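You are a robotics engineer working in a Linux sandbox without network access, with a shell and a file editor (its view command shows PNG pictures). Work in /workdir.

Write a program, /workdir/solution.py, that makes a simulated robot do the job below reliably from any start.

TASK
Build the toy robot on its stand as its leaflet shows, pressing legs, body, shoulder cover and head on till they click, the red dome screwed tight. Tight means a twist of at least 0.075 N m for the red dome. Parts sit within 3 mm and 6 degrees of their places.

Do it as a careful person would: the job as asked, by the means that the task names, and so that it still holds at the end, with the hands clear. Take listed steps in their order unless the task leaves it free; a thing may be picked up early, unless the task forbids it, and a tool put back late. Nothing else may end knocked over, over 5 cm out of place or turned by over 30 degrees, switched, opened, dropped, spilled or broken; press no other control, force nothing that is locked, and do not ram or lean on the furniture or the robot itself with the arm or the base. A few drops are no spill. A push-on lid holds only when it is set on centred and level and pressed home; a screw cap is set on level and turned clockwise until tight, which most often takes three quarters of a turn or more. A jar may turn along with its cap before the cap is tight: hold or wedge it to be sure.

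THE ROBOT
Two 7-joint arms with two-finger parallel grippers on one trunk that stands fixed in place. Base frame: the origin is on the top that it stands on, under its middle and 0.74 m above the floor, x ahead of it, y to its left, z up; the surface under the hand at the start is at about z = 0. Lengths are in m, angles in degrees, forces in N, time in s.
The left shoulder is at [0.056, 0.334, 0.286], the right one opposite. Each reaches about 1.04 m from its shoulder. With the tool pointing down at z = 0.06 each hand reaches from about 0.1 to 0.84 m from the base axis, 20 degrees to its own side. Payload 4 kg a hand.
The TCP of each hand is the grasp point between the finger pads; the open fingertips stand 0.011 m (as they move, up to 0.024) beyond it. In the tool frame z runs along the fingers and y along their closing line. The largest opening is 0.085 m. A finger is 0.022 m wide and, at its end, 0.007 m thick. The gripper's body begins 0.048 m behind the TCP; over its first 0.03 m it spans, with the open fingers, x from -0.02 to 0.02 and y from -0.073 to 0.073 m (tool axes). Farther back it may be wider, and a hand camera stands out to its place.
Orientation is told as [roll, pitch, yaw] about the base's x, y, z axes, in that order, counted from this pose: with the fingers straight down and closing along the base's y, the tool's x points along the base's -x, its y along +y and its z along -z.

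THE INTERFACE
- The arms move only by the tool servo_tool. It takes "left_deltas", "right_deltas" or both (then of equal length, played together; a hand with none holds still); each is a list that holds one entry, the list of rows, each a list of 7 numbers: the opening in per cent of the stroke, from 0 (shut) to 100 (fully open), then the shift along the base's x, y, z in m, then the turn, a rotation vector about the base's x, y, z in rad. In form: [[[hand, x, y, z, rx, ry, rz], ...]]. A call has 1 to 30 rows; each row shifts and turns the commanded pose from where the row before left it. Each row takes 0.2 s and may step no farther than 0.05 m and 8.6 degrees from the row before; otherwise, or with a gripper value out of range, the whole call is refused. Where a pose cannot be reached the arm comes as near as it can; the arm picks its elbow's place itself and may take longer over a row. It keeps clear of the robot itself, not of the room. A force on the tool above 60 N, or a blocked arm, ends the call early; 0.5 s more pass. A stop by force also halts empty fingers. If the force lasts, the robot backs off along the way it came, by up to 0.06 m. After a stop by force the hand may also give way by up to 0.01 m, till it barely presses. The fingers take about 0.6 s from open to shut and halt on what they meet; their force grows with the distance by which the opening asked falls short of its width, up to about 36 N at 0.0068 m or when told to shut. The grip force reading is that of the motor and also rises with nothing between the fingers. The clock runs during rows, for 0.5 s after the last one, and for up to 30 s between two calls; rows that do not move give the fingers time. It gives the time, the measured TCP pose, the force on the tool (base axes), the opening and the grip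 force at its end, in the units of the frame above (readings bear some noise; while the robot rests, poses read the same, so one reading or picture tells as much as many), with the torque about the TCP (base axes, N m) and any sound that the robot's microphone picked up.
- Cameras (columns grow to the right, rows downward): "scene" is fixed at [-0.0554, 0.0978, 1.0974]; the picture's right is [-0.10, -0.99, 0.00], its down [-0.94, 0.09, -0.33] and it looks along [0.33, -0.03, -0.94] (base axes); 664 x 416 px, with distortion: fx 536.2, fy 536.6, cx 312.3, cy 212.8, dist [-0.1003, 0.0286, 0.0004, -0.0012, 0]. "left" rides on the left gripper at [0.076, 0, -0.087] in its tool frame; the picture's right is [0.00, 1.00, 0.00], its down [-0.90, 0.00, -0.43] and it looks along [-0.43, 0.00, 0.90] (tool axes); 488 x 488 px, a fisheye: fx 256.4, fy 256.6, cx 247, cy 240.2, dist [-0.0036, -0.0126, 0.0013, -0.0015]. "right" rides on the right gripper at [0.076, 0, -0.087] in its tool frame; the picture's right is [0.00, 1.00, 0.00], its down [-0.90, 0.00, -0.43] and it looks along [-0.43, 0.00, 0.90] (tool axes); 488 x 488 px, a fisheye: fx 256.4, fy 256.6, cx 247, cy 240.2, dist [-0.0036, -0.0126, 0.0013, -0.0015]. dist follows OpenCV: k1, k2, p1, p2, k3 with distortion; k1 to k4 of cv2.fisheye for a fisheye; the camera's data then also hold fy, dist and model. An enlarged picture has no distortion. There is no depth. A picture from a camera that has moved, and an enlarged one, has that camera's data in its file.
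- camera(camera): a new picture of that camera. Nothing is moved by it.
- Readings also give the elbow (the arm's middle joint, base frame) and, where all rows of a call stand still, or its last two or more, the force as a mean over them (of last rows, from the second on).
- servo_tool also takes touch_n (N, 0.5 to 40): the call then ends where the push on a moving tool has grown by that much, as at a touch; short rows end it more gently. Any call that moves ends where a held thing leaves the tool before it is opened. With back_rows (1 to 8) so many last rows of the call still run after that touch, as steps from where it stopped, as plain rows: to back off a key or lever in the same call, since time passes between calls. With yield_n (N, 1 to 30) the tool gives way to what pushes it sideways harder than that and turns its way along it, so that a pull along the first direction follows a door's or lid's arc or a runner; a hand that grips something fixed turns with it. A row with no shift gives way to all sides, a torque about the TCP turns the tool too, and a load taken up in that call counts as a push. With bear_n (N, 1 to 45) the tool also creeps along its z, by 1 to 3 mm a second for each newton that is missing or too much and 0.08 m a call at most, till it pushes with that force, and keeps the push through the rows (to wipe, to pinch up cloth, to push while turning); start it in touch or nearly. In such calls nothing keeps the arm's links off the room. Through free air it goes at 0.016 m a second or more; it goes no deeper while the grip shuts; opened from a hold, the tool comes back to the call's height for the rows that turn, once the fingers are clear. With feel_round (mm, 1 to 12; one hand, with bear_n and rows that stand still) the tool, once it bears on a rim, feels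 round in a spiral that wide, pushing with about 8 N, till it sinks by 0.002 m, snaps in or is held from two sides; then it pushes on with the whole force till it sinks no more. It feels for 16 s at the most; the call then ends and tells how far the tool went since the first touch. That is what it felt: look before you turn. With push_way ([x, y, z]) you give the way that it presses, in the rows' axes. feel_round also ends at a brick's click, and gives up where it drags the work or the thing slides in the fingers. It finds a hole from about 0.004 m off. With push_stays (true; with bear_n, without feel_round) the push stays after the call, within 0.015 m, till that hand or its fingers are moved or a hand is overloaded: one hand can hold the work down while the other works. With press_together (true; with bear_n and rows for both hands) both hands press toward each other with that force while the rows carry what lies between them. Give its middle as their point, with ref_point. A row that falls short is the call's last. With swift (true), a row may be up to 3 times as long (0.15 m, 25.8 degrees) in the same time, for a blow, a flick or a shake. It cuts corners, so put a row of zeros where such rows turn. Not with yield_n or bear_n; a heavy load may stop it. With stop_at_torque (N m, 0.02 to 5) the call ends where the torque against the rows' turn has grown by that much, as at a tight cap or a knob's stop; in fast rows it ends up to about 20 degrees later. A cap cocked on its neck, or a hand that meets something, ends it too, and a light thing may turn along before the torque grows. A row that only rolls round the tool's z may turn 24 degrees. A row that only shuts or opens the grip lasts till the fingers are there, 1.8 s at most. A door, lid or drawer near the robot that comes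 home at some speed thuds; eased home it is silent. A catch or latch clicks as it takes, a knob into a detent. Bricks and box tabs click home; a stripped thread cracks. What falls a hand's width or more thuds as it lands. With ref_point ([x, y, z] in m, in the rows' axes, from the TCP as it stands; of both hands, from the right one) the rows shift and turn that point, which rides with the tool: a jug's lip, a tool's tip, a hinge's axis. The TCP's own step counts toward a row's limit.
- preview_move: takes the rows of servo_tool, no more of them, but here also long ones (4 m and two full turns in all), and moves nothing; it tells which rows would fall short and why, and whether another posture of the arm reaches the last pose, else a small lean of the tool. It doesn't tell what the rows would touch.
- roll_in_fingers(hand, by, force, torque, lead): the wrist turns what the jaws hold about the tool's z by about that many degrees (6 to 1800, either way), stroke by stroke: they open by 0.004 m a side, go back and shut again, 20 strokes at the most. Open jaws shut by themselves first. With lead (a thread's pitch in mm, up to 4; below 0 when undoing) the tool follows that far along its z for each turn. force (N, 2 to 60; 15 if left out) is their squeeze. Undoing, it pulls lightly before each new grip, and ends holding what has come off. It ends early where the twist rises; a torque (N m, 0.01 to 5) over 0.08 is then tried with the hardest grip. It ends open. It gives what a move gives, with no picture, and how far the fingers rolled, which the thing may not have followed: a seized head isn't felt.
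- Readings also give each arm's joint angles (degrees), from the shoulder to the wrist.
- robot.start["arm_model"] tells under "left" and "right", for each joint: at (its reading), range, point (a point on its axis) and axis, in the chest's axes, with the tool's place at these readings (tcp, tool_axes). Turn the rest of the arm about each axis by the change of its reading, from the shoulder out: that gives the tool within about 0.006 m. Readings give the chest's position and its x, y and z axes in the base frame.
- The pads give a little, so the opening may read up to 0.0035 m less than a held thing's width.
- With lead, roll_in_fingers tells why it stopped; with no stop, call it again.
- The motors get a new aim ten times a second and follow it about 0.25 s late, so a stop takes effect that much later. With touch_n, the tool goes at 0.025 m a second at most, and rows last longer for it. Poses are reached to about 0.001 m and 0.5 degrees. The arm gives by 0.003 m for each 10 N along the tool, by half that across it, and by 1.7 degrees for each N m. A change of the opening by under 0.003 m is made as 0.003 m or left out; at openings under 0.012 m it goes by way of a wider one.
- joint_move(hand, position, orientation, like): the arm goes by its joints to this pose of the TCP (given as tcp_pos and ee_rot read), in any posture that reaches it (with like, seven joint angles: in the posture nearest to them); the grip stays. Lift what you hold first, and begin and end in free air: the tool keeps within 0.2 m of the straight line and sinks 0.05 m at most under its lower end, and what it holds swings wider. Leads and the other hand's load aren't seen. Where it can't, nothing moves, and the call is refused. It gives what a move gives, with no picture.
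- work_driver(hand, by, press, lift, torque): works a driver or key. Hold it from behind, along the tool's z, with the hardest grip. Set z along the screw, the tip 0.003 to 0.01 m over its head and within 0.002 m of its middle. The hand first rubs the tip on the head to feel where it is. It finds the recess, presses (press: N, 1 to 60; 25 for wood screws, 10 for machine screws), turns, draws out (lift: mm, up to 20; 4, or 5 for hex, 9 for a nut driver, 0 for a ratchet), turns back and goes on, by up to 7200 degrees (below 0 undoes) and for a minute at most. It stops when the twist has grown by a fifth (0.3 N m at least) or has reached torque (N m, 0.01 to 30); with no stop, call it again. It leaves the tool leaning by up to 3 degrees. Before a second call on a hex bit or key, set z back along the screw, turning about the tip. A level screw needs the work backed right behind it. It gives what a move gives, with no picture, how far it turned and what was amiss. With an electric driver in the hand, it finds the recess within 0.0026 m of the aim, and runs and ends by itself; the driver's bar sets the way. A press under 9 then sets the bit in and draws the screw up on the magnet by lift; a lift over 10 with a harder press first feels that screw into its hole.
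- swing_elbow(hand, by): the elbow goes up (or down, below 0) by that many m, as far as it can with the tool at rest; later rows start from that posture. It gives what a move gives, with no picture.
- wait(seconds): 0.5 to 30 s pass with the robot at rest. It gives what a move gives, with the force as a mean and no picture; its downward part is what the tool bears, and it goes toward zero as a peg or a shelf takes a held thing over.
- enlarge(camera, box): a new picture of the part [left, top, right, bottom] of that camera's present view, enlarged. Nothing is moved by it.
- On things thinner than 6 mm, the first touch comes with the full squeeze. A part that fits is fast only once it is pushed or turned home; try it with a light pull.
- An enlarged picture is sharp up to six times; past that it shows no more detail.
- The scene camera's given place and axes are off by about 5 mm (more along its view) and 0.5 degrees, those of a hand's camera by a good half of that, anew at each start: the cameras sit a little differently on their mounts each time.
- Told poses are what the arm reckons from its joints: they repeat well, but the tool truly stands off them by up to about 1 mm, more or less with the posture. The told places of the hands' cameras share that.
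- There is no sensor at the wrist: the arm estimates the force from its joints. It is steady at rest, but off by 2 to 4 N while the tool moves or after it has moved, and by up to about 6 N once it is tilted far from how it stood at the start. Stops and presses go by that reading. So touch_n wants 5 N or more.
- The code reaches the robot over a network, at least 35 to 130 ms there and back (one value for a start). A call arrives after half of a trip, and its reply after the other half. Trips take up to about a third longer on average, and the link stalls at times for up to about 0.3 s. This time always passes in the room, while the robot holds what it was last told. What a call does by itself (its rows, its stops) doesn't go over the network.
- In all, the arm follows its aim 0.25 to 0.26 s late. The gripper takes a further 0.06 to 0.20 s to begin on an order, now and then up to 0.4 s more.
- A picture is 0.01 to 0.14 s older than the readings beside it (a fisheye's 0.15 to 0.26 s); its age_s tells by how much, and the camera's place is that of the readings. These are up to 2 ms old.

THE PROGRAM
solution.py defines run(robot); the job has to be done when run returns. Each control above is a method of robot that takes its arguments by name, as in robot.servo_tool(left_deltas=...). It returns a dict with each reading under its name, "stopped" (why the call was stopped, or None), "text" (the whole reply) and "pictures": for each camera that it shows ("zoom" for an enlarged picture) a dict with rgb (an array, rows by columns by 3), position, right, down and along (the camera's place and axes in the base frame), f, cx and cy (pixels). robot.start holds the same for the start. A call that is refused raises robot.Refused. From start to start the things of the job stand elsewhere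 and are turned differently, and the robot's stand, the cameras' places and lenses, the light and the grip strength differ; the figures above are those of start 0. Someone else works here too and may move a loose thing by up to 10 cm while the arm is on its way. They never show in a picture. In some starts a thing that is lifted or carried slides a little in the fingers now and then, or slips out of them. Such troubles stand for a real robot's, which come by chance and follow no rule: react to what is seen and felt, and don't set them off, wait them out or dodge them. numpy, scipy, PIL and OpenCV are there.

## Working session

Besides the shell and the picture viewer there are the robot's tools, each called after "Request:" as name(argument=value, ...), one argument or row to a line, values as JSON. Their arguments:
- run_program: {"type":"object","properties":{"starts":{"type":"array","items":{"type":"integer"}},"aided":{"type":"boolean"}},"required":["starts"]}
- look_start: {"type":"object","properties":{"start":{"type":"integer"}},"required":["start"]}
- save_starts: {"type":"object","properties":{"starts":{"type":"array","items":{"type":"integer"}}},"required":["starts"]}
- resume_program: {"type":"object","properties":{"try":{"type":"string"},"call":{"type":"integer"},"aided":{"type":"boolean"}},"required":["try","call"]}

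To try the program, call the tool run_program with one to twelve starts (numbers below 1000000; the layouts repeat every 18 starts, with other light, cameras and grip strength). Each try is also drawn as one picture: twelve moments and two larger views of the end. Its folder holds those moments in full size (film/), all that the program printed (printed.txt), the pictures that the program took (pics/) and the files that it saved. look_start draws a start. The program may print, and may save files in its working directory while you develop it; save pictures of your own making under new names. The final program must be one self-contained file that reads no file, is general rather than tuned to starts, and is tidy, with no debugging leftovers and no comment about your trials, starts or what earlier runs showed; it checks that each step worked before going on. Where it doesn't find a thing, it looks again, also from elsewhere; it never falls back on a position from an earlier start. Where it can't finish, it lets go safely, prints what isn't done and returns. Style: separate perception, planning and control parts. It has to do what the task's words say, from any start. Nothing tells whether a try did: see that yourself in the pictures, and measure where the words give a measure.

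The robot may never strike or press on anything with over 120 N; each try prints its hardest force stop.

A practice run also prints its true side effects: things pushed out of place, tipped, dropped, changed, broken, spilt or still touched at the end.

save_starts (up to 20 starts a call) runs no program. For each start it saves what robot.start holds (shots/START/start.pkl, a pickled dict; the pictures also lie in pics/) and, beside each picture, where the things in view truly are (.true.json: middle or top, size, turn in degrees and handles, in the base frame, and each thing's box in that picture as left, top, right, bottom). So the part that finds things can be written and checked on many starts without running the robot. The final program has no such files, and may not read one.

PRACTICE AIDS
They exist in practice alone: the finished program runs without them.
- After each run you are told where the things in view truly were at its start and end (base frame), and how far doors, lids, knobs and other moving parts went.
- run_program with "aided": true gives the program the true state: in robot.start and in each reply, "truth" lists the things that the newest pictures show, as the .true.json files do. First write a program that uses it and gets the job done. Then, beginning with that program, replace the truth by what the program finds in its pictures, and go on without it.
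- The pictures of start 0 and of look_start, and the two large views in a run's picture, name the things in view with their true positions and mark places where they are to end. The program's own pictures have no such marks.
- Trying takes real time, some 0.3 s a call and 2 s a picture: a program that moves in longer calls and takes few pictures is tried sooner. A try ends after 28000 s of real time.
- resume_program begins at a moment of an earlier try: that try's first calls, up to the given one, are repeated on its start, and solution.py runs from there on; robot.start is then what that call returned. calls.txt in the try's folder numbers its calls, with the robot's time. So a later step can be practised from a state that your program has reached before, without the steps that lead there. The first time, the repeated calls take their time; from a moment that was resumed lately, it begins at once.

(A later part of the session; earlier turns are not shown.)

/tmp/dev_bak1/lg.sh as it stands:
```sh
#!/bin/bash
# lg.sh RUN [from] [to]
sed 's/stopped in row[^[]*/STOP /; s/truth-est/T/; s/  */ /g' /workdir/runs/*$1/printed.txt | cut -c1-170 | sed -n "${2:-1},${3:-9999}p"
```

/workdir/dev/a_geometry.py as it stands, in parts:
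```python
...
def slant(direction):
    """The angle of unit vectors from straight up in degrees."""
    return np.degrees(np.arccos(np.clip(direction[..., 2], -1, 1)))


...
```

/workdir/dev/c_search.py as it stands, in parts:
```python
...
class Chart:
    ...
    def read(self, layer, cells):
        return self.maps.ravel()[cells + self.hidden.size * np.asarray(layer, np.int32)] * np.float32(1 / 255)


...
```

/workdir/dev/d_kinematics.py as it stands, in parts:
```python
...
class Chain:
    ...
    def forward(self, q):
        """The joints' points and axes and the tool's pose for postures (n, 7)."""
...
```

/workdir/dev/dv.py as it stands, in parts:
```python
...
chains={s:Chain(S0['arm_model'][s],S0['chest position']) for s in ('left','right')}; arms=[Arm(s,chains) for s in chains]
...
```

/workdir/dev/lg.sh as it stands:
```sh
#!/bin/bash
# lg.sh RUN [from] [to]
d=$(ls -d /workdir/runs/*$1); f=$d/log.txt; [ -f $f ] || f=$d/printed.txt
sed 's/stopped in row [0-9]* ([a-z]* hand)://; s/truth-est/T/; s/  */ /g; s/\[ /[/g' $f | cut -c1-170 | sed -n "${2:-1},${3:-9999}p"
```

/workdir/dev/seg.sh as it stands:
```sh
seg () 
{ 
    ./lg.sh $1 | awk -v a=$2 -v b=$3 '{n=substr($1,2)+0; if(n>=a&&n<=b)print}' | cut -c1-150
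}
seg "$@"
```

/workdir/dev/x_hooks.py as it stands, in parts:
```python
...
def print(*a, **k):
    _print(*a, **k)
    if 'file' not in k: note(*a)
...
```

```bash
cd /workdir/dev; ./seg.sh 037_start115 452 560 | grep -v "follow\|trace"; ./seg.sh 037_start115 750 830 | grep -v "follow"; cat d_kinematics.py
```

```text
[452 670s] seated hip 44 3 [0.37 -0.51 -0.17] [0.09 0.22 -0.36] share 0.70 T [-0.15 -0.31 -0.86] tilt 0 yaw 90.0
[452 670s] ===== body cpu 63 rss 542
[460 686s] examine body 45 2 [-0.42 -0.38 -0.43] [0.19 -0.06 0.18] share 0.71 T [-0.5 0.68 -0.2 ] tilt 84 yaw -21.0
[472 717s] take body 46 3 [0.06 -0.64 0.35] [-0.22 -0.03 -0.09] share 0.73 T [-0.56 1.32 -0.55] tilt 84 yaw -21.0 left tilt 40 w 70
[477 724s] gripped 0.0699 0.07 [0.35 0.04 -0.05] [-0.18 -0.13 -0.01]
[482 725s] hold body 47 [0.59 0.84 0.63] [-0.01 -0. 0.01] share 0.71 T [-0.65 0.87 -0.57] tilt 83 yaw -21.0
[485 736s] REFUSED [-96. 19. -56. 98. -98. -2. 110.] [-72. 15. -35. 99. -61. 37. 85.] [0.6 0.57 0.43] it found no way there; nothing moved
[485 736s] REFUSED [-96. 19. -56. 98. -98. -2. 110.] [-62. 14. -27. 99. -38. 55. 69.] [0.54 0.47 0.35] it found no way there; nothing moved
[485 736s] REFUSED [-96. 19. -56. 98. -98. -2. 110.] [-69. 26. -16. 90. -58. 41. 78.] [0.56 0.75 0.35] it found no way there; nothing moved
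[485 736s] REFUSED [-96. 19. -56. 98. -98. -2. 110.] [-71. 21. -28. 92. -56. 35. 64.] [0.6 0.67 0.42] it found no way there; nothing moved
[486 738s] REFUSED [-104. 26. -73. 96. -104. -13. 121.] [-104. 51. 1. 97. -73. 47. -46.] [0.13 0.92 0.07] it found no way there; nothing moved
[486 738s] REFUSED [-104. 26. -73. 96. -104. -13. 121.] [-104. 51. 1. 97. -73. 47. -46.] [0.13 0.92 0.07] it found no way there; nothing moved
[486 738s] REFUSED [-104. 26. -73. 96. -104. -13. 121.] [-98. 35. -46. 76. -57. 33. 72.] [0.5 0.91 0.5 ] it found no way there; nothing moved
[486 738s] REFUSED [-104. 26. -73. 96. -104. -13. 121.] [-88. 34. -26. 80. -68. 26. 65.] [0.46 0.97 0.42] it found no way there; nothing moved
[486 738s] Setback: the body cannot be put anywhere
[487 741s] REFUSED [-106. 26. -76. 94. -106. -15. 124.] [-104. 51. 1. 97. -73. 47. -46.] [0.13 0.92 0.07] it found no way there; nothing moved
[487 741s] REFUSED [-106. 26. -76. 94. -106. -15. 124.] [-104. 51. 1. 97. -73. 47. -46.] [0.13 0.92 0.07] it found no way there; nothing moved
[487 741s] REFUSED [-106. 26. -76. 94. -106. -15. 124.] [-99. 36. -48. 75. -58. 32. 74.] [0.49 0.91 0.52] it found no way there; nothing moved
[487 741s] REFUSED [-106. 26. -76. 94. -106. -15. 124.] [-89. 35. -28. 78. -69. 25. 67.] [0.46 0.98 0.43] it found no way there; nothing moved
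[487 741s] Setback: the body cannot be put anywhere
[488 744s] REFUSED [-107. 28. -80. 92. -109. -19. 128.] [-106. 37. -38. 93. -88. 17. 38.] [0.33 0.99 0.34] it found no way there; nothing moved
[488 744s] REFUSED [-107. 28. -80. 92. -109. -19. 128.] [-106. 37. -38. 93. -88. 17. 38.] [0.33 0.99 0.34] it found no way there; nothing moved
[488 744s] REFUSED [-107. 28. -80. 92. -109. -19. 128.] [-100. 36. -50. 74. -60. 30. 76.] [0.49 0.92 0.54] it found no way there; nothing moved
[488 744s] REFUSED [-107. 28. -80. 92. -109. -19. 128.] [-89. 35. -30. 77. -71. 23. 69.] [0.46 0.99 0.44] it found no way there; nothing moved
[488 744s] Setback: the body cannot be put anywhere
[493 759s] Setback: the body cannot be put anywhere
[493 759s] ===== body cpu 76 rss 542
[505 780s] examine body 48 2 [6.98 9.73 -5.8 ] [-12.09 22.73 -2.66] share 0.71 T [-0.32 0.77 -0.51] tilt 90 yaw -52.0
[518 800s] take body 49 3 [-1.26 -0.41 0.13] [-0.31 0.13 -0.04] share 0.74 T [0.93 1.18 -0.64] tilt 90 yaw -52.0 left tilt 45 w 70
[523 808s] gripped 0.0699 0.07 [-0.13 -0.14 -0.14] [0.29 0.14 -0.08]
[528 809s] hold body 50 [-0.29 -0.19 -0.16] [-0.01 -0.04 0.03] share 0.77 T [0.57 1.48 -0.96] tilt 90 yaw -53.0
[533 821s] placing hip [244.2 500.29 94.86] drop 0 tilt 45
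[538 822s] hold body 51 [-0.16 0.16 0.03] [0.01 0.01 -0.01] share 0.95 T [-1.03 0.46 -1.63] tilt 0 yaw -90.0
[546 830s] host hip 52 2 [0.64 -0.25 -0.67] [-0.3 -0.05 -0.08] share 0.66 T [-0.79 -0.06 -0.19] tilt 0 yaw 90.0
[552 834s] hold body 53 [-0.26 -0.19 -0.12] [0.01 0. -0. ] share 0.96 T [-1.58 0.49 -1.57] tilt 0 yaw -91.0
[552 834s] host hip 54 3 [-0.22 0.23 1.73] [-0.54 0.33 -0.01] share 0.25 T [-0.57 -0.29 -1.92] tilt 0 yaw 90.0
[556 841s] probe [-0. -0.] [-0. 0.31 0.38] entry 10.0 shown 0.00
[557 844s] SOUND snap
[557 844s] press 30.0 [3.1 0.6 28.1] [-0.2 -0.1 0.16]
[558 845s] eased [-0.4 -0.2 0.2] [0.8 0.9 16.5] 2.1
[559 846s] eased [-1. -0.3 0.5] [-0.1 0.8 12.2] 2.1
[560 847s] eased [-1.3 -0.4 0.7] [-0.4 0.7 7.3] 2.1
[751 1126s] hold panel 78 [0.1 -1.06 0.06] [0. -0. -0.] share 0.62 T [-0.39 -0.47 0.01] tilt 1 yaw -89.0
[751 1126s] host body 79 3 [0.1 -0.01 0.06] [-0.02 0.14 0.03] share 0.75 T [-0.93 0.74 -0.04] tilt 1 yaw -89.0
[755 1133s] probe [-0. -0.] [0.13 0.23 19.3 ] entry 28.0 shown 0.67
[767 1145s] seated panel 80 3 [0.28 -0.12 -0.54] [0.58 -1.21 -0.34] share 0.54 T [-1.72 0.21 0.44] tilt 2 yaw -89.0
[767 1145s] ===== cover cpu 110 rss 542
[776 1174s] examine cover 81 2 [0.29 0.32 0.38] [0.59 0.12 0.01] share 0.71 T [-0.46 -0.03 -0.4 ] tilt 0 yaw 29.0
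[776 1174s] Setback: there is no way to the cover
[776 1174s] ===== cover cpu 117 rss 542
[785 1202s] examine cover 82 2 [-0.03 -0.04 0.02] [0.05 0.04 0.02] share 0.71 T [-0.42 0.01 -0.42] tilt 0 yaw 29.0
[785 1202s] Setback: there is no way to the cover
[785 1202s] ===== cover cpu 121 rss 542
[794 1227s] examine cover 83 2 [0.04 0.17 -0.02] [-0.44 -0.26 -0.05] share 0.72 T [-0.46 -0.16 -0.41] tilt 0 yaw 29.0
[794 1227s] Setback: there is no way to the cover
[794 1227s] ===== cover cpu 125 rss 542
[803 1252s] examine cover 84 2 [0.11 -0.13 0.15] [0.35 0.24 0.06] share 0.72 T [-0.58 -0.03 -0.55] tilt 0 yaw 29.0
[803 1252s] Setback: there is no way to the cover
[803 1252s] ===== cover cpu 129 rss 542
[812 1277s] examine cover 85 2 [-0.07 -0.06 -0.03] [0.02 0.01 -0. ] share 0.70 T [-0.51 0.03 -0.52] tilt 0 yaw 29.0
[827 1306s] take cover 86 3 [-1.25 -1.44 0.18] [-0.63 -0.24 -0.28] share 0.62 T [0.75 1.47 -0.7 ] tilt 0 yaw 29.0 right tilt 45 w 14


# ======================================================================================================================
# Planning: the robot's own shape, its postures and its ways
# ======================================================================================================================

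STROKE, ARM_GAP = 0.085, 0.025
PAD_HALF_WIDTH, PAD_LENGTH = 0.011, 0.0375
CAMERA_PLACE = np.array([0.076, 0.0, -0.087])
CAMERA_AXES = unit([[0, 1, 0], [-0.903, 0, -0.43], [-0.43, 0, 0.903]]).T
TABLE = Boxes.spanning((-0.5, 1.0, -1.5, 1.5, -0.2, 0.0))
WALL_AND_SHELF = Boxes.spanning((0.68, 1.0, -1.5, 1.5, 0.0, 1.2), (0.41, 1.0, -1.5, 1.5, 0.725, 1.2))
SIDE_WALL = Boxes.spanning((-1.0, 1.0, -1.5, -0.67, 0.0, 1.2))
MAST = Boxes.spanning((-0.08, 0.09, -0.065, 0.065, 0.0, 0.14), (-0.5, 0.03, -0.09, 0.09, 0.0, 0.3),
                      (-0.5, -0.03, -0.14, 0.14, 0.0, 1.0))


def tip_reach(width):
    """How far the fingertips stand beyond the TCP at this opening."""
    return np.sqrt(0.0575 ** 2 - (width / 2 - 0.0057) ** 2) - 0.0331


def finger_boxes(width):
    """Pads, finger backs and links at this opening, in the tool frame."""
    def link(a, b, half_x, side):
        a, b = np.array([0, side * a[0], a[1]]), np.array([0, side * b[0], b[1]])
        return Boxes([pose(align(EZ, b - a), (a + b) / 2)], [(half_x, 0.0065, np.linalg.norm(b - a) / 2 + 0.006)])

    y, tip = width / 2, tip_reach(width)
    swing = np.radians(np.interp(width, (0.0, 0.025, STROKE), (38.0, 23.0, -12.0)))
    driver = (0.0306 + 0.0325 * np.cos(swing), -0.0845 + 0.0325 * np.sin(swing))
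    groups = [Boxes.spanning(*[(-0.011, 0.011, s * y, s * (y + 0.007), tip - PAD_LENGTH, tip) for s in (-1, 1)])]
    for s in (-1, 1):
        groups += [Boxes.spanning((-0.011, 0.011, s * (y + 0.006), s * (y + 0.013), tip - 0.040, tip - 0.0055),
                                  (-0.015, 0.015, s * (y + 0.002), s * (y + 0.030), tip - 0.054, tip - 0.038)),
                   link((0.0132, -0.0775), (y + 0.0075, tip - 0.0445), 0.0195, s),
                   link(driver, (y + 0.0255, tip - 0.051), 0.014, s)]
    return Boxes.join(groups)


PALM = Boxes.join([
    Boxes.spanning((-0.016, 0.016, -0.026, 0.026, -0.065, -0.048), (-0.02, 0.02, -0.043, 0.043, -0.10, -0.062),
                   (-0.038, 0.038, -0.021, 0.021, -0.25, -0.097), (-0.021, 0.021, -0.038, 0.038, -0.25, -0.097),
                   (-0.032, 0.032, -0.032, 0.032, -0.25, -0.097), (-0.055, -0.03, -0.018, 0.018, -0.123, -0.081),
                   (0.03, 0.081, -0.046, 0.046, -0.167, -0.137)),
    Boxes([pose(turn(EY, -25.4), (0.081, 0, -0.0995)), pose(turn(EY, -25.4), (0.052, 0, -0.114))],
          [(0.015, 0.016, 0.014), (0.022, 0.012, 0.006)])])


def hand_boxes(*widths):
    """The whole hand with its fingers at each of these openings."""
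    return Boxes.join([finger_boxes(w) for w in widths] + [PALM])


def rod(a, b, radius):
    """An eight-sided rod from a to b."""
    frames = pose(align(EZ, b - a) @ turn(EZ, np.arange(0.0, 180, 45)), (a + b) / 2)
    return Boxes(frames, [(radius, 0.414 * radius, np.linalg.norm(b - a) / 2 + 0.85 * radius)] * 4)


class Chain:
    """The kinematics of one arm; joint angles are in radians."""

    SWIVELS = np.radians([0, -15, 15, -30, 30, -50, 50, -75, 75])
    LINKS = ((1, 3, 9, 0.052), (3, 5, 8, 0.047), (5, 6, 4, 0.043))

    def __init__(self, model, chest):
        T, points, axes = pose(p=chest), [], []
        for point, axis, reading in zip(np.array(model['point']), unit(model['axis']), model['at']):
            points.append(carry(T, [point])[0])
            axes.append(T[:3, :3] @ axis)
            T = T @ pose(turn(axis, -reading), point - turn(axis, -reading) @ point)
        self.points, self.axes = np.array(points), np.array(axes)
        self.tool = T @ pose(Rotation.from_matrix(np.array(model['tool_axes']).T).as_matrix(), model['tcp'])
        self.low, self.high = np.radians(model['range']).T
        self.low[3] = np.radians(20.0)
        self.signs = np.sign(self.axes[:, 1] + self.axes[:, 2])
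        self.shoulder = np.r_[self.points[0, :2], self.points[1, 2]]
        self.column = rod(self.shoulder * (1 - EZ), self.shoulder, 0.052)
        self.radii = np.concatenate([np.full(count, radius) for _, _, count, radius in self.LINKS])

    def forward(self, q):
        """The joints' points and axes and the tool's pose for postures (n, 7)."""
        R, p = np.tile(np.eye(3), (len(q), 1, 1)), np.zeros((len(q), 3))
        points, axes = np.empty((len(q), 7, 3)), np.empty((len(q), 7, 3))
        for k, (point, axis) in enumerate(zip(self.points, self.axes)):
            points[:, k], axes[:, k] = R @ point + p, R @ axis
            K = np.cross(np.eye(3), axis)
            R = R @ (np.eye(3) + np.sin(q[:, k, None, None]) * K + (1 - np.cos(q[:, k, None, None])) * (K @ K))
            p = points[:, k] - R @ point
        return points, axes, pose(R, p) @ self.tool

    def solve(self, goals, q, steps=4):
        """Moves the postures as little as it can onto the tool poses; also tells which got there."""
        q = q.copy()
        for step in range(steps + 1):
            points, axes, T = self.forward(q)
            E = goals[..., :3, :3] @ T[:, :3, :3].transpose(0, 2, 1)
            spin = np.stack([E[:, 2, 1] - E[:, 1, 2], E[:, 0, 2] - E[:, 2, 0], E[:, 1, 0] - E[:, 0, 1]], 1) / 2
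            error = np.c_[goals[..., :3, 3] - T[:, :3, 3], 0.3 * spin]
            if step < steps:
                J = np.concatenate([np.cross(axes, T[:, None, :3, 3] - points), 0.3 * axes], 2)
                q += (J @ np.linalg.solve(J.transpose(0, 2, 1) @ J + 1e-5 * np.eye(6), error[..., None]))[..., 0]
        return q, (np.linalg.norm(error, axis=1) < 0.001) & (angle(E) < 5)

    def slack(self, q):
        """How far the postures are from the nearest joint limit, in degrees."""
        return np.degrees(np.minimum(q - self.low, self.high - q).min(-1))

    def postures(self, goals, slack=5.0):
        """Elbow-up postures for tool poses (n, 4, 4): the index of the pose, the posture and its awkwardness."""
        def euler(M):
            bend = np.arccos(np.clip(M[..., 2, 2], -1, 1))
            first, last = np.arctan2(M[..., 1, 2], M[..., 0, 2]), np.arctan2(M[..., 2, 1], -M[..., 2, 0])
            return np.stack([first, bend, last], -1), np.stack([first + np.pi, -bend, last + np.pi], -1)

        upper, lower = self.points[3, 2] - self.points[1, 2], self.points[5, 2] - self.points[3, 2]
        reach = goals[:, :3, 3] - goals[:, :3, 2] * (self.tool[2, 3] - self.points[5, 2]) - self.shoulder
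        span = np.maximum(np.linalg.norm(reach, axis=1), 1e-6)
        elbow = np.arccos(np.clip((span ** 2 - upper ** 2 - lower ** 2) / (2 * upper * lower), -1, 1))
        lift = np.arccos(np.clip((span ** 2 + upper ** 2 - lower ** 2) / (2 * upper * span), -1, 1))
        along = unit(reach)
        y = (rot(along[:, None] * self.SWIVELS[:, None]) @ unit(np.cross(EZ, along))[:, None, :, None])[..., 0]
        z = (rot(-y * lift[:, None, None]) @ along[:, None, :, None])[..., 0]
        R_upper = np.stack([np.cross(y, z), y, z], -1)
        R_lower = R_upper @ rot(EY * elbow[:, None])[:, None]
        R_wrist = np.swapaxes(R_lower, -1, -2) @ (goals[:, :3, :3] @ self.tool[:3, :3].T)[:, None]
        bend = np.broadcast_to(elbow[:, None, None], y.shape[:2] + (1,))
        q = np.stack([np.concatenate([euler(R_upper)[0], bend, wrist], -1) for wrist in euler(R_wrist)], 2)
        q = (q * self.signs + np.pi) % (2 * np.pi) - np.pi
        index, swivel, branch = np.nonzero(self.slack(q) > slack)
        q, reached = self.solve(goals[index], q[index, swivel, branch], 3)
        keep = reached & (self.slack(q) > slack)
        awkward = (np.abs(self.SWIVELS[swivel]) + 0.06 * np.maximum(20 - self.slack(q), 0)
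                   + ramp(np.degrees(q[:, 5]), 20, 0) + 0.5 * np.maximum(np.abs(q[:, 4]) - 1.5, 0))
        return index[keep], q[keep], awkward[keep]

    def follow(self, q, goals):
        """The postures along a row of near tool poses, or None where a joint would run out."""
        way = [q]
        for goal in goals:
            step, reached = self.solve(goal, way[-1][None], 3)
            if not reached[0] or self.slack(step[0]) < min(2.5, self.slack(q) - 0.2):
                return None
            way.append(step[0])
        return np.array(way)

    def spheres(self, points):
        return np.concatenate([points[:, a, None] + np.linspace(0, 1, count)[:, None]
                               * (points[:, b] - points[:, a])[:, None] for a, b, count, _ in self.LINKS], 1)

    def boxes(self, q):
        """The arm in this posture as an obstacle for the other arm, with the gap that the robot keeps between them."""
        points, _, tool = self.forward(q[None])
        links = [rod(points[0, a], points[0, b], 0.047 + ARM_GAP) for a, b, _, _ in self.LINKS]
        return Boxes.join(links + [rod(self.shoulder * (1 - EZ), self.shoulder, 0.047 + ARM_GAP),
                                   hand_boxes(STROKE).grown(ARM_GAP).at(tool[0])])

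    def room(self, q, obstacles, hand=None):
        """For postures (n, 7): the least gap of the arm from the obstacles, and that of the hand if it is given."""
        points, _, tools = self.forward(q)
        spheres = self.spheres(points)
        tall = obstacles[obstacles.highest() > min(spheres[..., 2].min(initial=1.0) - 0.1, 0.5)]
        gaps = (tall.distances(spheres).min(-1) - self.radii).min(-1) - 0.005
        gaps = np.minimum(gaps, (self.column.distances(spheres[:, 10:])[..., 0] - self.radii[10:]).min(-1) - 0.01)
        wrist = carry(tools, [(0, 0, -0.04), (0, 0, -0.11), (0.07, 0, -0.1), (0.05, 0, -0.15), (0, 0, -0.18)])
        fold = np.linalg.norm(wrist[:, :, None] - spheres[:, None, :9], axis=-1).min((1, 2)) - 0.115
        gaps = np.minimum(gaps, fold)
        if hand is not None:
            gaps = np.minimum(gaps, hand.at(tools).gap(Boxes.join([obstacles, self.column.grown(0.01)]), 0.04))
        return gaps


class Router:
    """Finds ways in joint space on which the arm, the hand and its load keep clear."""

    def __init__(self, chain, obstacles, hand, ends, seed=0):
        self.chain, self.obstacles, self.hand = chain, obstacles, hand
        self.ends, self.end_gaps = np.array(ends), chain.room(np.array(ends), obstacles, hand)
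        self.random = np.random.default_rng(seed)

    def clear(self, q):
        """Two and a half centimetres are kept, less only close to an end of the way that has less."""
        away = np.linalg.norm(q[:, None] - self.ends, axis=-1)
        wanted = np.minimum((np.minimum(self.end_gaps, 0.015) - 0.003 + 0.04 * away).min(1), 0.025)
        return self.chain.room(q, self.obstacles, self.hand) > wanted

    def passable(self, a, b):
        q = np.linspace(a, b, int(np.linalg.norm(b - a) / 0.04) + 3)
        return self.clear(q[::5]).all() and self.clear(q).all()

    def raised(self, q):
        """Postures near q with the tool higher up."""
        tool, found = self.chain.forward(q[None])[2][0], []
        for way in (EZ, unit(EZ - 0.5 * EX), unit(EZ - tool[:3, 2])):
            steps = [q]
            for height in np.arange(0.03, 0.25, 0.03):
                step = self.chain.follow(steps[-1], [shifted(tool, way * height)])
                if step is None:
                    break
                steps.append(step[-1])
            found += steps[2::3]
        return [v for v in found if self.passable(q, v)][:5]

    def route(self, roundabout=False):
        """The postures to pass, from after the first end to the last; None if no way is found."""
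        start, goal = self.ends
        if not roundabout and self.passable(start, goal):
            return [goal]
        firsts, lasts = [[]] + [[v] for v in self.raised(start)], [[]] + [[v] for v in self.raised(goal)]
        ways = sorted(([start] + a + b + [goal] for a in firsts for b in lasts if a or b), key=self.length)
        for way in [] if roundabout else ways:
            if all(self.passable(a, b) for a, b in zip(way[:3], way[1:])):
                return way[1:]
        return self.search([[start] + a for a in firsts], [[goal] + b for b in lasts], roundabout)

    @staticmethod
    def length(way):
        return np.abs(np.diff(way, axis=0)).max(1).sum() + 0.3 * len(way)

    def waypoints(self, count=150):
        """Easy postures with the tool high over the table and pointing nearly down."""
        places = self.chain.forward(self.ends)[2][:, :3, 3]
        low, high = (0.15, places[:, 1].min() - 0.1, 0.2), (0.45, places[:, 1].max() + 0.1, 0.45)
        R = turn(EZ, self.random.uniform(0, 360, count)) @ rot(self.random.normal(size=(count, 3)) * 0.25) @ TOOL_DOWN
        _, q, awkward = self.chain.postures(pose(R, self.random.uniform(low, high, (count, 3))), 10.0)
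        q = q[awkward < 0.6]
        return q[self.clear(q)]

    def search(self, from_start, from_goal, roundabout):
        """Grows a tree of ways from each end through easy postures until the two meet."""
        for q in sorted(self.waypoints(), key=lambda q: self.length([self.ends[0], q, self.ends[1]]))[:60]:
            links = []
            for tree in (from_start, from_goal):
                nearest = sorted(tree, key=lambda way: np.linalg.norm(way[-1] - q))[:3]
                links.append(next((way + [q] for way in nearest if self.passable(way[-1], q)), None))
                tree += links[-1:] if links[-1] else []
            if all(links):
                way = links[0] + links[1][-2::-1]
                return (way if roundabout else self.shorten(way))[1:]
        return None

    def shorten(self, way):
        k = 1
        while k < len(way) - 1:
            if self.passable(way[k - 1], way[k + 1]):
                del way[k]
            else:
                k += 1
        return way

    def pieces(self, a, b):
        """Splits a move by the joints so that the tool stays near the straight line of each piece."""
        places = self.chain.forward(np.linspace(a, b, 21))[2][:, :3, 3]
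        stray = np.linalg.norm(places - np.linspace(places[0], places[-1], 21), axis=1).max()
        if stray < 0.12 and places[:, 2].min() > places[[0, -1], 2].min() - 0.03:
            return [b]
        return self.pieces(a, (a + b) / 2) + self.pieces((a + b) / 2, b)
```

```bash
cd /workdir/dev; cat > t_ref.py <<'E'
exec(open('/workdir/dev/dv.py').read())
import re
for f in sorted(glob.glob('/workdir/runs/03[3-9]*/log.txt')):
    last=''; held=False; prev=-9
    for l in open(f):
        w=l.split()
        if len(w)<3: continue
        if w[2]=='take': last=w[3]; side=[x for x in w if x in('left','right')][0]
        if w[2]=='gripped': held=True
        if w[2] in('=====','seated'): held=False
        if w[2]=='REFUSED':
            n=int(w[0][1:]); v=[np.array(x.split(),float) for x in re.findall(r'\[([-\d. ]+)\]',l)]
            a,b,p=v; c=min(chains.values(),key=lambda c:np.linalg.norm(c.forward(np.radians(b)[None])[2][0,:3,3]-p))
            T=c.forward(np.radians(np.linspace(a,b,21)))[2]; P=T[:,:3,3]
            print(f.split('/')[3][4:],n,'L' if c is chains['left'] else 'R',last if held else '-',a.astype(int),b.astype(int),P[0],P[-1],f'stray {np.linalg.norm(P-np.linspace(P[0],P[-1],21),axis=1).max():.2f} tilt {slant(-T[0,:3,2]):.0f}>{slant(-T[-1,:3,2]):.0f}',l.split(']')[-1].strip()[:12]) if n>prev+8 else 0
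            prev=n
E
python3 t_ref.py | cut -c1-190
```

```text
start32 654 R panel [ 69  67   0  30 -12  86 -92] [ 74  52  -1  58  13  59 130] [0.24 0.33 0.11] [0.3  0.32 0.14] stray 0.01 tilt 12>16 it found no 
start35 457 L leg [  27   35   39  140  -29   59 -159] [ 38  24  -1 105 -30  86 -34] [0.14 0.27 0.1 ] [0.17 0.04 0.25] stray 0.05 tilt 41>45 it found no 
start35 878 R panel [ 83  11  -3 114  38  56  76] [  71   46    0   67   45  110 -132] [0.24 0.02 0.25] [ 0.39 -0.    0.31] stray 0.03 tilt 31>61 it found no 
start35 928 R panel [  74   44    8   64   42  110 -125] [ 85  12  -1 116  38  54  75] [ 0.39 -0.01  0.34] [0.24 0.02 0.24] stray 0.03 tilt 60>30 it found no 
start35 1815 L dome [  65   48    2   43   -7   82 -146] [ 62  63   0  48  10  57 144] [ 0.32 -0.28  0.26] [ 0.44 -0.3   0.07] stray 0.01 tilt 9>15 it found no 
start6 497 R body [  63   57  -19   83  134   30 -132] [ 42  16 -36 131  67  14 110] [0.36 0.43 0.14] [0.2  0.07 0.17] stray 0.02 tilt 60>30 it found no 
start6 570 R battery [  69   57    3   35  -15   79 -124] [ 82  16  -1  88  15  73 101] [0.27 0.36 0.21] [0.19 0.1  0.31] stray 0.02 tilt 15>14 it found no 
start6 705 L panel [  15   51   40  104    2   89 -143] [ 74  17   0 109  18  79  30] [0.24 0.45 0.17] [0.22 0.11 0.24] stray 0.06 tilt 63>30 it found no 
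start6 1027 L arm [  65   56   20   79   21   96 -145] [76 41 -1 80 37 57 83] [0.39 0.14 0.16] [ 0.34 -0.2   0.18] stray 0.05 tilt 61>31 it found no 
start8 470 L leg [-90  25 -18 132 -93   9 125] [-78  -1  -2 106 -21  52  44] [0.25 0.72 0.12] [0.25 0.72 0.36] stray 0.08 tilt 30>30 it found no 
start8 795 L panel [-118   58   -1   88  -56   76  147] [-59   9   2 109 -19  86 -35] [0.08 0.83 0.1 ] [0.26 0.48 0.29] stray 0.09 tilt 61>30 it found no 
start8 1646 L antenna [ 28   5  72 104 -14  94 -54] [ 68  18 148 104 -24  94 -81] [0.28 0.42 0.33] [0.26 0.5  0.39] stray 0.02 tilt 21>15 it found no 
start118 812 L panel [-64  41 -48 119  12  76 146] [ -2  41   0 111   4  72   3] [0.2  0.39 0.16] [0.27 0.36 0.1 ] stray 0.01 tilt 45>44 it found no 
start121 511 L body [-18  26  -2  85   0  92  31] [ -14   53    1  140  -49   67 -169] [0.4  0.43 0.27] [0.17 0.14 0.15] stray 0.06 tilt 23>75 it found no 
start123 932 L arm [ 48  56 -37 126  48  86 161] [ 16  26  -1  97  -8  86 -15] [0.25 0.25 0.11] [0.33 0.2  0.23] stray 0.07 tilt 62>30 it found no 
start123 1539 L antenna [  7  26  -2 109   8  60  16] [  62   18  157   89  -22  105 -102] [0.39 0.31 0.14] [0.2  0.54 0.48] stray 0.09 tilt 16>14 it found no 
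start108 216 R foot [ 70  36 -18  99  40  35 155] [  65   25    7  106  -18   36 -137] [0.2  0.21 0.13] [0.27 0.12 0.16] stray 0.02 tilt 21>16 it found no 
start108 599 L body [ 12  48 -24  81 -14 105 147] [45 42 -2 85 12 99  9] [0.29 0.1  0.24] [0.32 0.14 0.2 ] stray 0.02 tilt 60>47 it found no 
start108 972 L panel [-57  24   0 124 -14  45 151] [   4   32   -1  116   19   43 -141] [0.25 0.53 0.11] [0.4  0.37 0.08] stray 0.02 tilt 16>15 it found no 
start108 1252 L arm [  76   32   22   90   42   92 -125] [71 46 -1 71 34 60 89] [0.42 0.13 0.34] [ 0.39 -0.21  0.17] stray 0.03 tilt 61>29 it found no 
start109 979 L cover [-76  33   4 134 -27  60  11] [-14  16   0  89  31 107  45] [0.19 0.41 0.12] [0.28 0.54 0.39] stray 0.07 tilt 47>44 it found no 
start115 340 L leg [-94  24 -65  95  17  86 -39] [-133   81    0  142  -55   62 -146] [0.28 0.57 0.29] [0.23 0.47 0.12] stray 0.08 tilt 12>90 it found no 
start115 485 L body [-96  19 -56  98 -98  -2 110] [-72  15 -35  99 -61  37  85] [0.51 0.81 0.49] [0.6  0.57 0.43] stray 0.04 tilt 71>61 it found no 
start124 1838 L antenna [ 24   5  71 104 -18  92 -70] [ 64  18 143 103 -26  91 -91] [0.3  0.43 0.33] [0.28 0.51 0.39] stray 0.02 tilt 22>15 it found no 
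start26 379 L leg [-82  24  -7 132 -94  14 126] [-67  -1   9 106 -21  52  44] [0.25 0.72 0.12] [0.25 0.72 0.36] stray 0.07 tilt 30>30 it found no 
start26 705 L panel [-118   58   -1   87  -56   76  146] [-59   9   2 109 -20  85 -36] [0.08 0.84 0.1 ] [0.27 0.48 0.28] stray 0.09 tilt 60>30 it found no 
start29 579 L body [ -59   46   10   84  -48   28 -118] [-62  43  -4  62  57  81 -60] [0.42 0.93 0.12] [0.14 0.97 0.33] stray 0.11 tilt 33>53 it found no 
start29 825 L battery [ -44   53    3   61    0   62 -134] [ 13  41  20  92  53 112  46] [0.51 0.8  0.1 ] [0.36 0.55 0.4 ] stray 0.08 tilt 5>90 it found no 
```

```bash
cd /workdir/dev; ./lg.sh 037_start109 | sed -n 1,2p; ./seg.sh 037_start109 579 790 | grep -v "follow"; ./seg.sh 037_start109 1558 1580;  ./seg.sh 037_start109 1580 1850 | grep -v "follow\|backed" | cut -c1-130
```

```text
[106 150s] leaflet 1 [(array([0.51, 0.6 , 0.01]), np.float64(0.47196180589461834))]
[130 196s] survey 2 post:100 slot:100 stan:56 body:76 cove:66 hip:69 foot:63 foot:63 pane:66 coll:63 ante:60 ante:56 head:64 arm:59 arm:56 dome:54 batt:53 batt:29 leg:70 
[579 826s] seated battery 60 3 [0.51 -1.7 -0.1 ] [-1.96 -0.05 0.03] share 0.72 T [-0.23 3.38 1.03] tilt 0 yaw -52.0
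[579 826s] ===== battery cpu 78 rss 545
[588 848s] examine battery 61 2 [16.94 -7.36 21.7 ] [-3.42 18.45 4.56] share 0.29 T [104.31 -37.98 3.33] tilt 0 yaw -143.0
[600 863s] search battery 62 2 [-13.76 3.57 -15.78] [-0.58 156.83 -11.09] share 0.38 T [118.07 -41.55 19.12] tilt 0 yaw -143.0
[607 880s] examine battery 63 2 [13.49 8.02 18.49] [-14.54 44.84 2.74] share 0.31 T [104.58 -49.58 0.63] tilt 0 yaw -143.0
[681 961s] search battery 64 11 [-17.07 -6.34 -25.07] [1.86 121.2 -23.23] share 0.30 T [121.65 -43.24 25.69] tilt 0 yaw -143.0
[688 977s] examine battery 65 2 [5.48 11.01 2.99] [-170.86 7.41 -39.26] share 0.34 T [116.17 -54.25 22.7 ] tilt 0 yaw -143.0
[769 1067s] search battery 66 12 [347.52 170.62 18.65] [17.13 22.76 -156.79] share 0.29 T [-231.34 -224.87 4.05] tilt 0 yaw -143.0
[773 1084s] examine battery 67 1 [-10.37 13.74 15.16] [18.42 7.11 35.25] share 0.31 T [-220.97 -238.61 -11.11] tilt 0 yaw -143.0
[773 1084s] Setback: no battery was found that can be gripped
[773 1084s] ===== battery cpu 102 rss 545
[785 1100s] search battery 68 2 [121.46 -45.51 24.73] [-61.64 -78.16 82.77] share 0.53 T [-0.22 0.16 0.31] tilt 0 yaw -143.0
[1558 2336s] ===== antenna cpu 205 rss 545
[1567 2357s] examine antenna 162 2 [-2.88 2.53 -0.3 ] [-5.77 12.94 -143.78] share 0.42 T [2.99 -1.66 0.08] tilt 0 yaw -90.0
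[1578 2370s] take antenna 163 3 [-0.09 -0.34 0.33] [-1.19 0.77 0.26] share 0.32 T [3.08 -1.33 -0.25] tilt 0 yaw -90.0 left tilt 6 w 12
[1583 2376s] gripped 0.0123 0.012 [-0.22 0.36 0.43] [-0.02 -0.25 -0.02]
[1585 2377s] hold antenna 164 [0.32 0.96 0.16] [-0. 0. 0.] share 0.25 T [0.99 -3.11 -0.03] tilt 1 yaw -90.0
[1589 2388s] placing head [349.34 562.58 214.72] drop 0 tilt 15
[1591 2389s] hold antenna 165 [-0.78 -0.03 -0.43] [0.54 -1.75 -0.13] share 0.88 T [-1.62 -2.22 0.21] tilt 9 yaw -143.0
[1599 2396s] host head 166 2 [-0.05 0.68 0.16] [-0.4 0.35 -0.42] share 0.73
[1602 2399s] hold antenna 167 [0.23 -0.18 0.14] [0.44 -0.82 -0.1 ] share 0.91 T [-1.73 -2.27 0.41] tilt 8 yaw -144.0
[1602 2399s] host head 168 3 [0.01 0.04 -0.05] [-0.06 0. 0.03] share 0.73
[1606 2404s] probe [-0. -0.] [0.42 0.35 11.04] entry 12.0 shown 0.72
[1615 2410s] hold antenna 169 [-0.18 0.2 -0.1 ] [0.5 -0.03 -0.11] share 0.88 T [-1.42 -1.9 -0.5 ] tilt 7 yaw -144.0
[1619 2415s] probe [-0.4 -0.8] [0.12 -0.35 11.04] entry 12.0 shown 0.72
[1628 2420s] hold antenna 170 [-0.25 -0.21 -0.13] [0.56 -0.09 -0.12] share 0.83 T [-1.43 -1.75 -0.13] tilt 7 yaw -144.0
[1632 2425s] probe [0.4 1.2] [0.62 0.95 10.94] entry 12.0 shown 0.72
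[1641 2431s] reimprint 39 51
[1641 2431s] hold antenna 171 [-0.05 -0.01 -0.03] [0.58 -0.15 -0.13] share 0.23 T [-1.44 -1.91 0.43] tilt 7 yaw -144.0
[1645 2436s] probe [-0.6 0.4] [-0.18 1.05 10.64] entry 12.0 shown 0.72
[1654 2441s] hold antenna 172 [-0. -0.08 0. ] [0. -0. -0.] share 0.93 T [-1.74 -2.44 0.47] tilt 7 yaw -144.0
[1663 2449s] host head 173 2 [0.27 0.47 0.28] [-1.01 0.77 -0. ] share 0.73
[1666 2452s] hold antenna 174 [-0.04 -0.07 -0.02] [0.45 -0.09 -0.1 ] share 0.97 T [-2.26 -1.8 0.23] tilt 7 yaw -144.0
[1666 2452s] host head 175 3 [-0.01 0.02 0.02] [-0.05 -0.01 0.05] share 0.74
[1670 2457s] probe [-0.8 -1.2] [0.19 -1.33 11.07] entry 12.0 shown 0.75
[1679 2463s] hold antenna 176 [0.25 -0.29 0.15] [0. -0. -0.] share 0.92 T [-1.72 -2.27 0.02] tilt 7 yaw -144.0
[1683 2468s] probe [-1. -0.2] [-0.31 -0.73 11.17] entry 12.0 shown 0.75
[1692 2474s] hold antenna 177 [0.22 -0.01 0.13] [0.42 -0.02 -0.09] share 0.90 T [-2.35 -2.57 -0.32] tilt 7 yaw -144.0
[1696 2478s] probe [1. -0.] [0.79 -0.03 11.17] entry 12.0 shown 0.75
[1705 2484s] hold antenna 178 [0.03 -0.05 0.02] [0.47 -0.28 -0.1 ] share 0.94 T [-2.38 -2.07 0.28] tilt 6 yaw -144.0
[1709 2489s] probe [1. 1.6] [0.79 2.17 11.07] entry 12.0 shown 0.75
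[1718 2495s] hold antenna 179 [0.17 -0. 0.1 ] [0.52 0.1 -0.12] share 0.90 T [-2.03 -2.42 0.25] tilt 7 yaw -144.0
[1727 2503s] host head 180 2 [0.03 0.02 -0.34] [-0.14 0.03 -0.07] share 0.73
[1730 2506s] hold antenna 181 [-0.29 -0.08 -0.16] [0.53 -1.15 -0.11] share 0.93 T [-1.81 -1.95 -0.19] tilt 7 yaw -144.0
[1730 2506s] host head 182 3 [-0. -0. 0.01] [0.01 0.01 0.04] share 0.74
[1734 2511s] probe [-0. 0.6] [0.23 1.12 11.92] entry 12.0 shown 0.76
[1743 2516s] hold antenna 183 [0.16 -0.12 0.09] [0.37 0.84 -0.08] share 0.88 T [-1.51 -2.67 -0.43] tilt 6 yaw -144.0
[1747 2521s] probe [-0.8 -2. ] [0.23 -1.68 12.02] entry 12.0 shown 0.76
[1756 2527s] hold antenna 184 [0.02 -0.17 0.01] [0.35 0.76 -0.07] share 0.94 T [-1.47 -1.47 0.19] tilt 6 yaw -144.0
[1760 2532s] probe [1.4 0.8] [1.03 0.92 11.82] entry 12.0 shown 0.76
[1769 2537s] hold antenna 185 [0.36 -0.04 0.21] [0.46 0.82 -0.1 ] share 0.88 T [-2.11 -2.05 0.3 ] tilt 6 yaw -145.0
[1773 2542s] probe [0.8 -0.8] [1.13 -0.78 11.92] entry 12.0 shown 0.76
[1782 2548s] hold antenna 186 [0.14 -0.19 0.09] [0.47 0.43 -0.1 ] share 0.89 T [-2. -1.71 -0.03] tilt 6 yaw -145.0
[1787 2562s] placing table [139.94 682.32 0.68] drop 0 tilt 3
[1789 2563s] hold antenna 187 [0.75 0.71 0.43] [0.32 0.92 -0.07] share 0.82 T [-1.44 2.34 -0.54] tilt 5 yaw 118.0
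[1792 2566s] hold antenna 188 [-0.04 0.04 -0.02] [0.23 -0.05 -0.05] share 0.82 T [-1.89 2.41 0.01] tilt 4 yaw 118.0
[1794 2570s] put down [0.02 0.53 0.06] [0.3 0.7 3.9]
[1796 2572s] Setback: the antenna does not go in
[1796 2572s] ===== antenna cpu 216 rss 545
[1804 2591s] examine toy 189 2 [0.1 0.67 -0. ] [-0. -0. -0.21] share 0.44
[1814 2610s] seated arm 190 2 [-0.48 -0.82 -0.33] [-0.31 0. -2.11] share 0.63 T [0.07 0.54 0.01] tilt 3 yaw -120.0
[1824 2623s] seated arm 191 2 [-0.84 -0.57 0.62] [0.6 0.49 -1.45] share 0.61 T [0.48 0.33 -0.63] tilt 3 yaw 60.0
[1824 2623s] ===== antenna cpu 223 rss 545
[1834 2650s] examine antenna 192 2 [-3.33 10.4 -14.71] [-60.56 -57.06 5.89] share 0.41 T [-2.76 2.94 -6.47] tilt 87 yaw -130.0
[1845 2664s] take antenna 193 3 [2.43 -0.89 -4.52] [-0.25 -0.33 0.02] share 0.24 T [-5.19 3.83 -1.96] tilt 87 yaw -130.0 left tilt
[1845 2664s] Setback: the antenna is no longer where it was
[1845 2664s] ===== antenna cpu 229 rss 596
```

```bash
cd /workdir/dev; python3 dv.py 037_start109 162,163,164,168,192 4 400; ./seg.sh 036_start118 1611 1640 | head -8; cp ../pics/m.png ../pics/m1.png; python3 dv.py 036_start118 $(./lg.sh 036_start118 | grep "examine antenna\|take antenna" | sed -n 3,4p | awk '{print $5}' | paste -sd,) 5 360
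```

```text
[1611 2493s] seated antenna 185 3 [0.73 0.77 -1.13] [-0.89 0.11 -0.07] share 0.64 T [-0.78 -0.45 0.01] tilt 1 yaw 89.0
[1611 2493s] ===== antenna cpu 196
[1620 2508s] examine antenna 186 2 [3.59 -2.16 -0.79] [9.16 -12.37 -149.94] share 0.45 T [-3.54 3.04 0.45] tilt 0 yaw -88.0
[1631 2523s] take antenna 187 3 [-0.82 1.05 -1.22] [1.59 0.6 0.16] share 0.37 T [-2.72 1.99 1.67] tilt 0 yaw -88.0 right tilt 4 w 12
[1636 2530s] gripped 0.0116 0.012 [0.61 0.1 0.12] [0.1 -0.26 0.03]
[1638 2531s] hold antenna 188 [-0.57 0.21 -0.32] [-0. 0. 0.] share 0.39 T [-2.14 1.82 1.29] tilt 1 yaw -88.0
```

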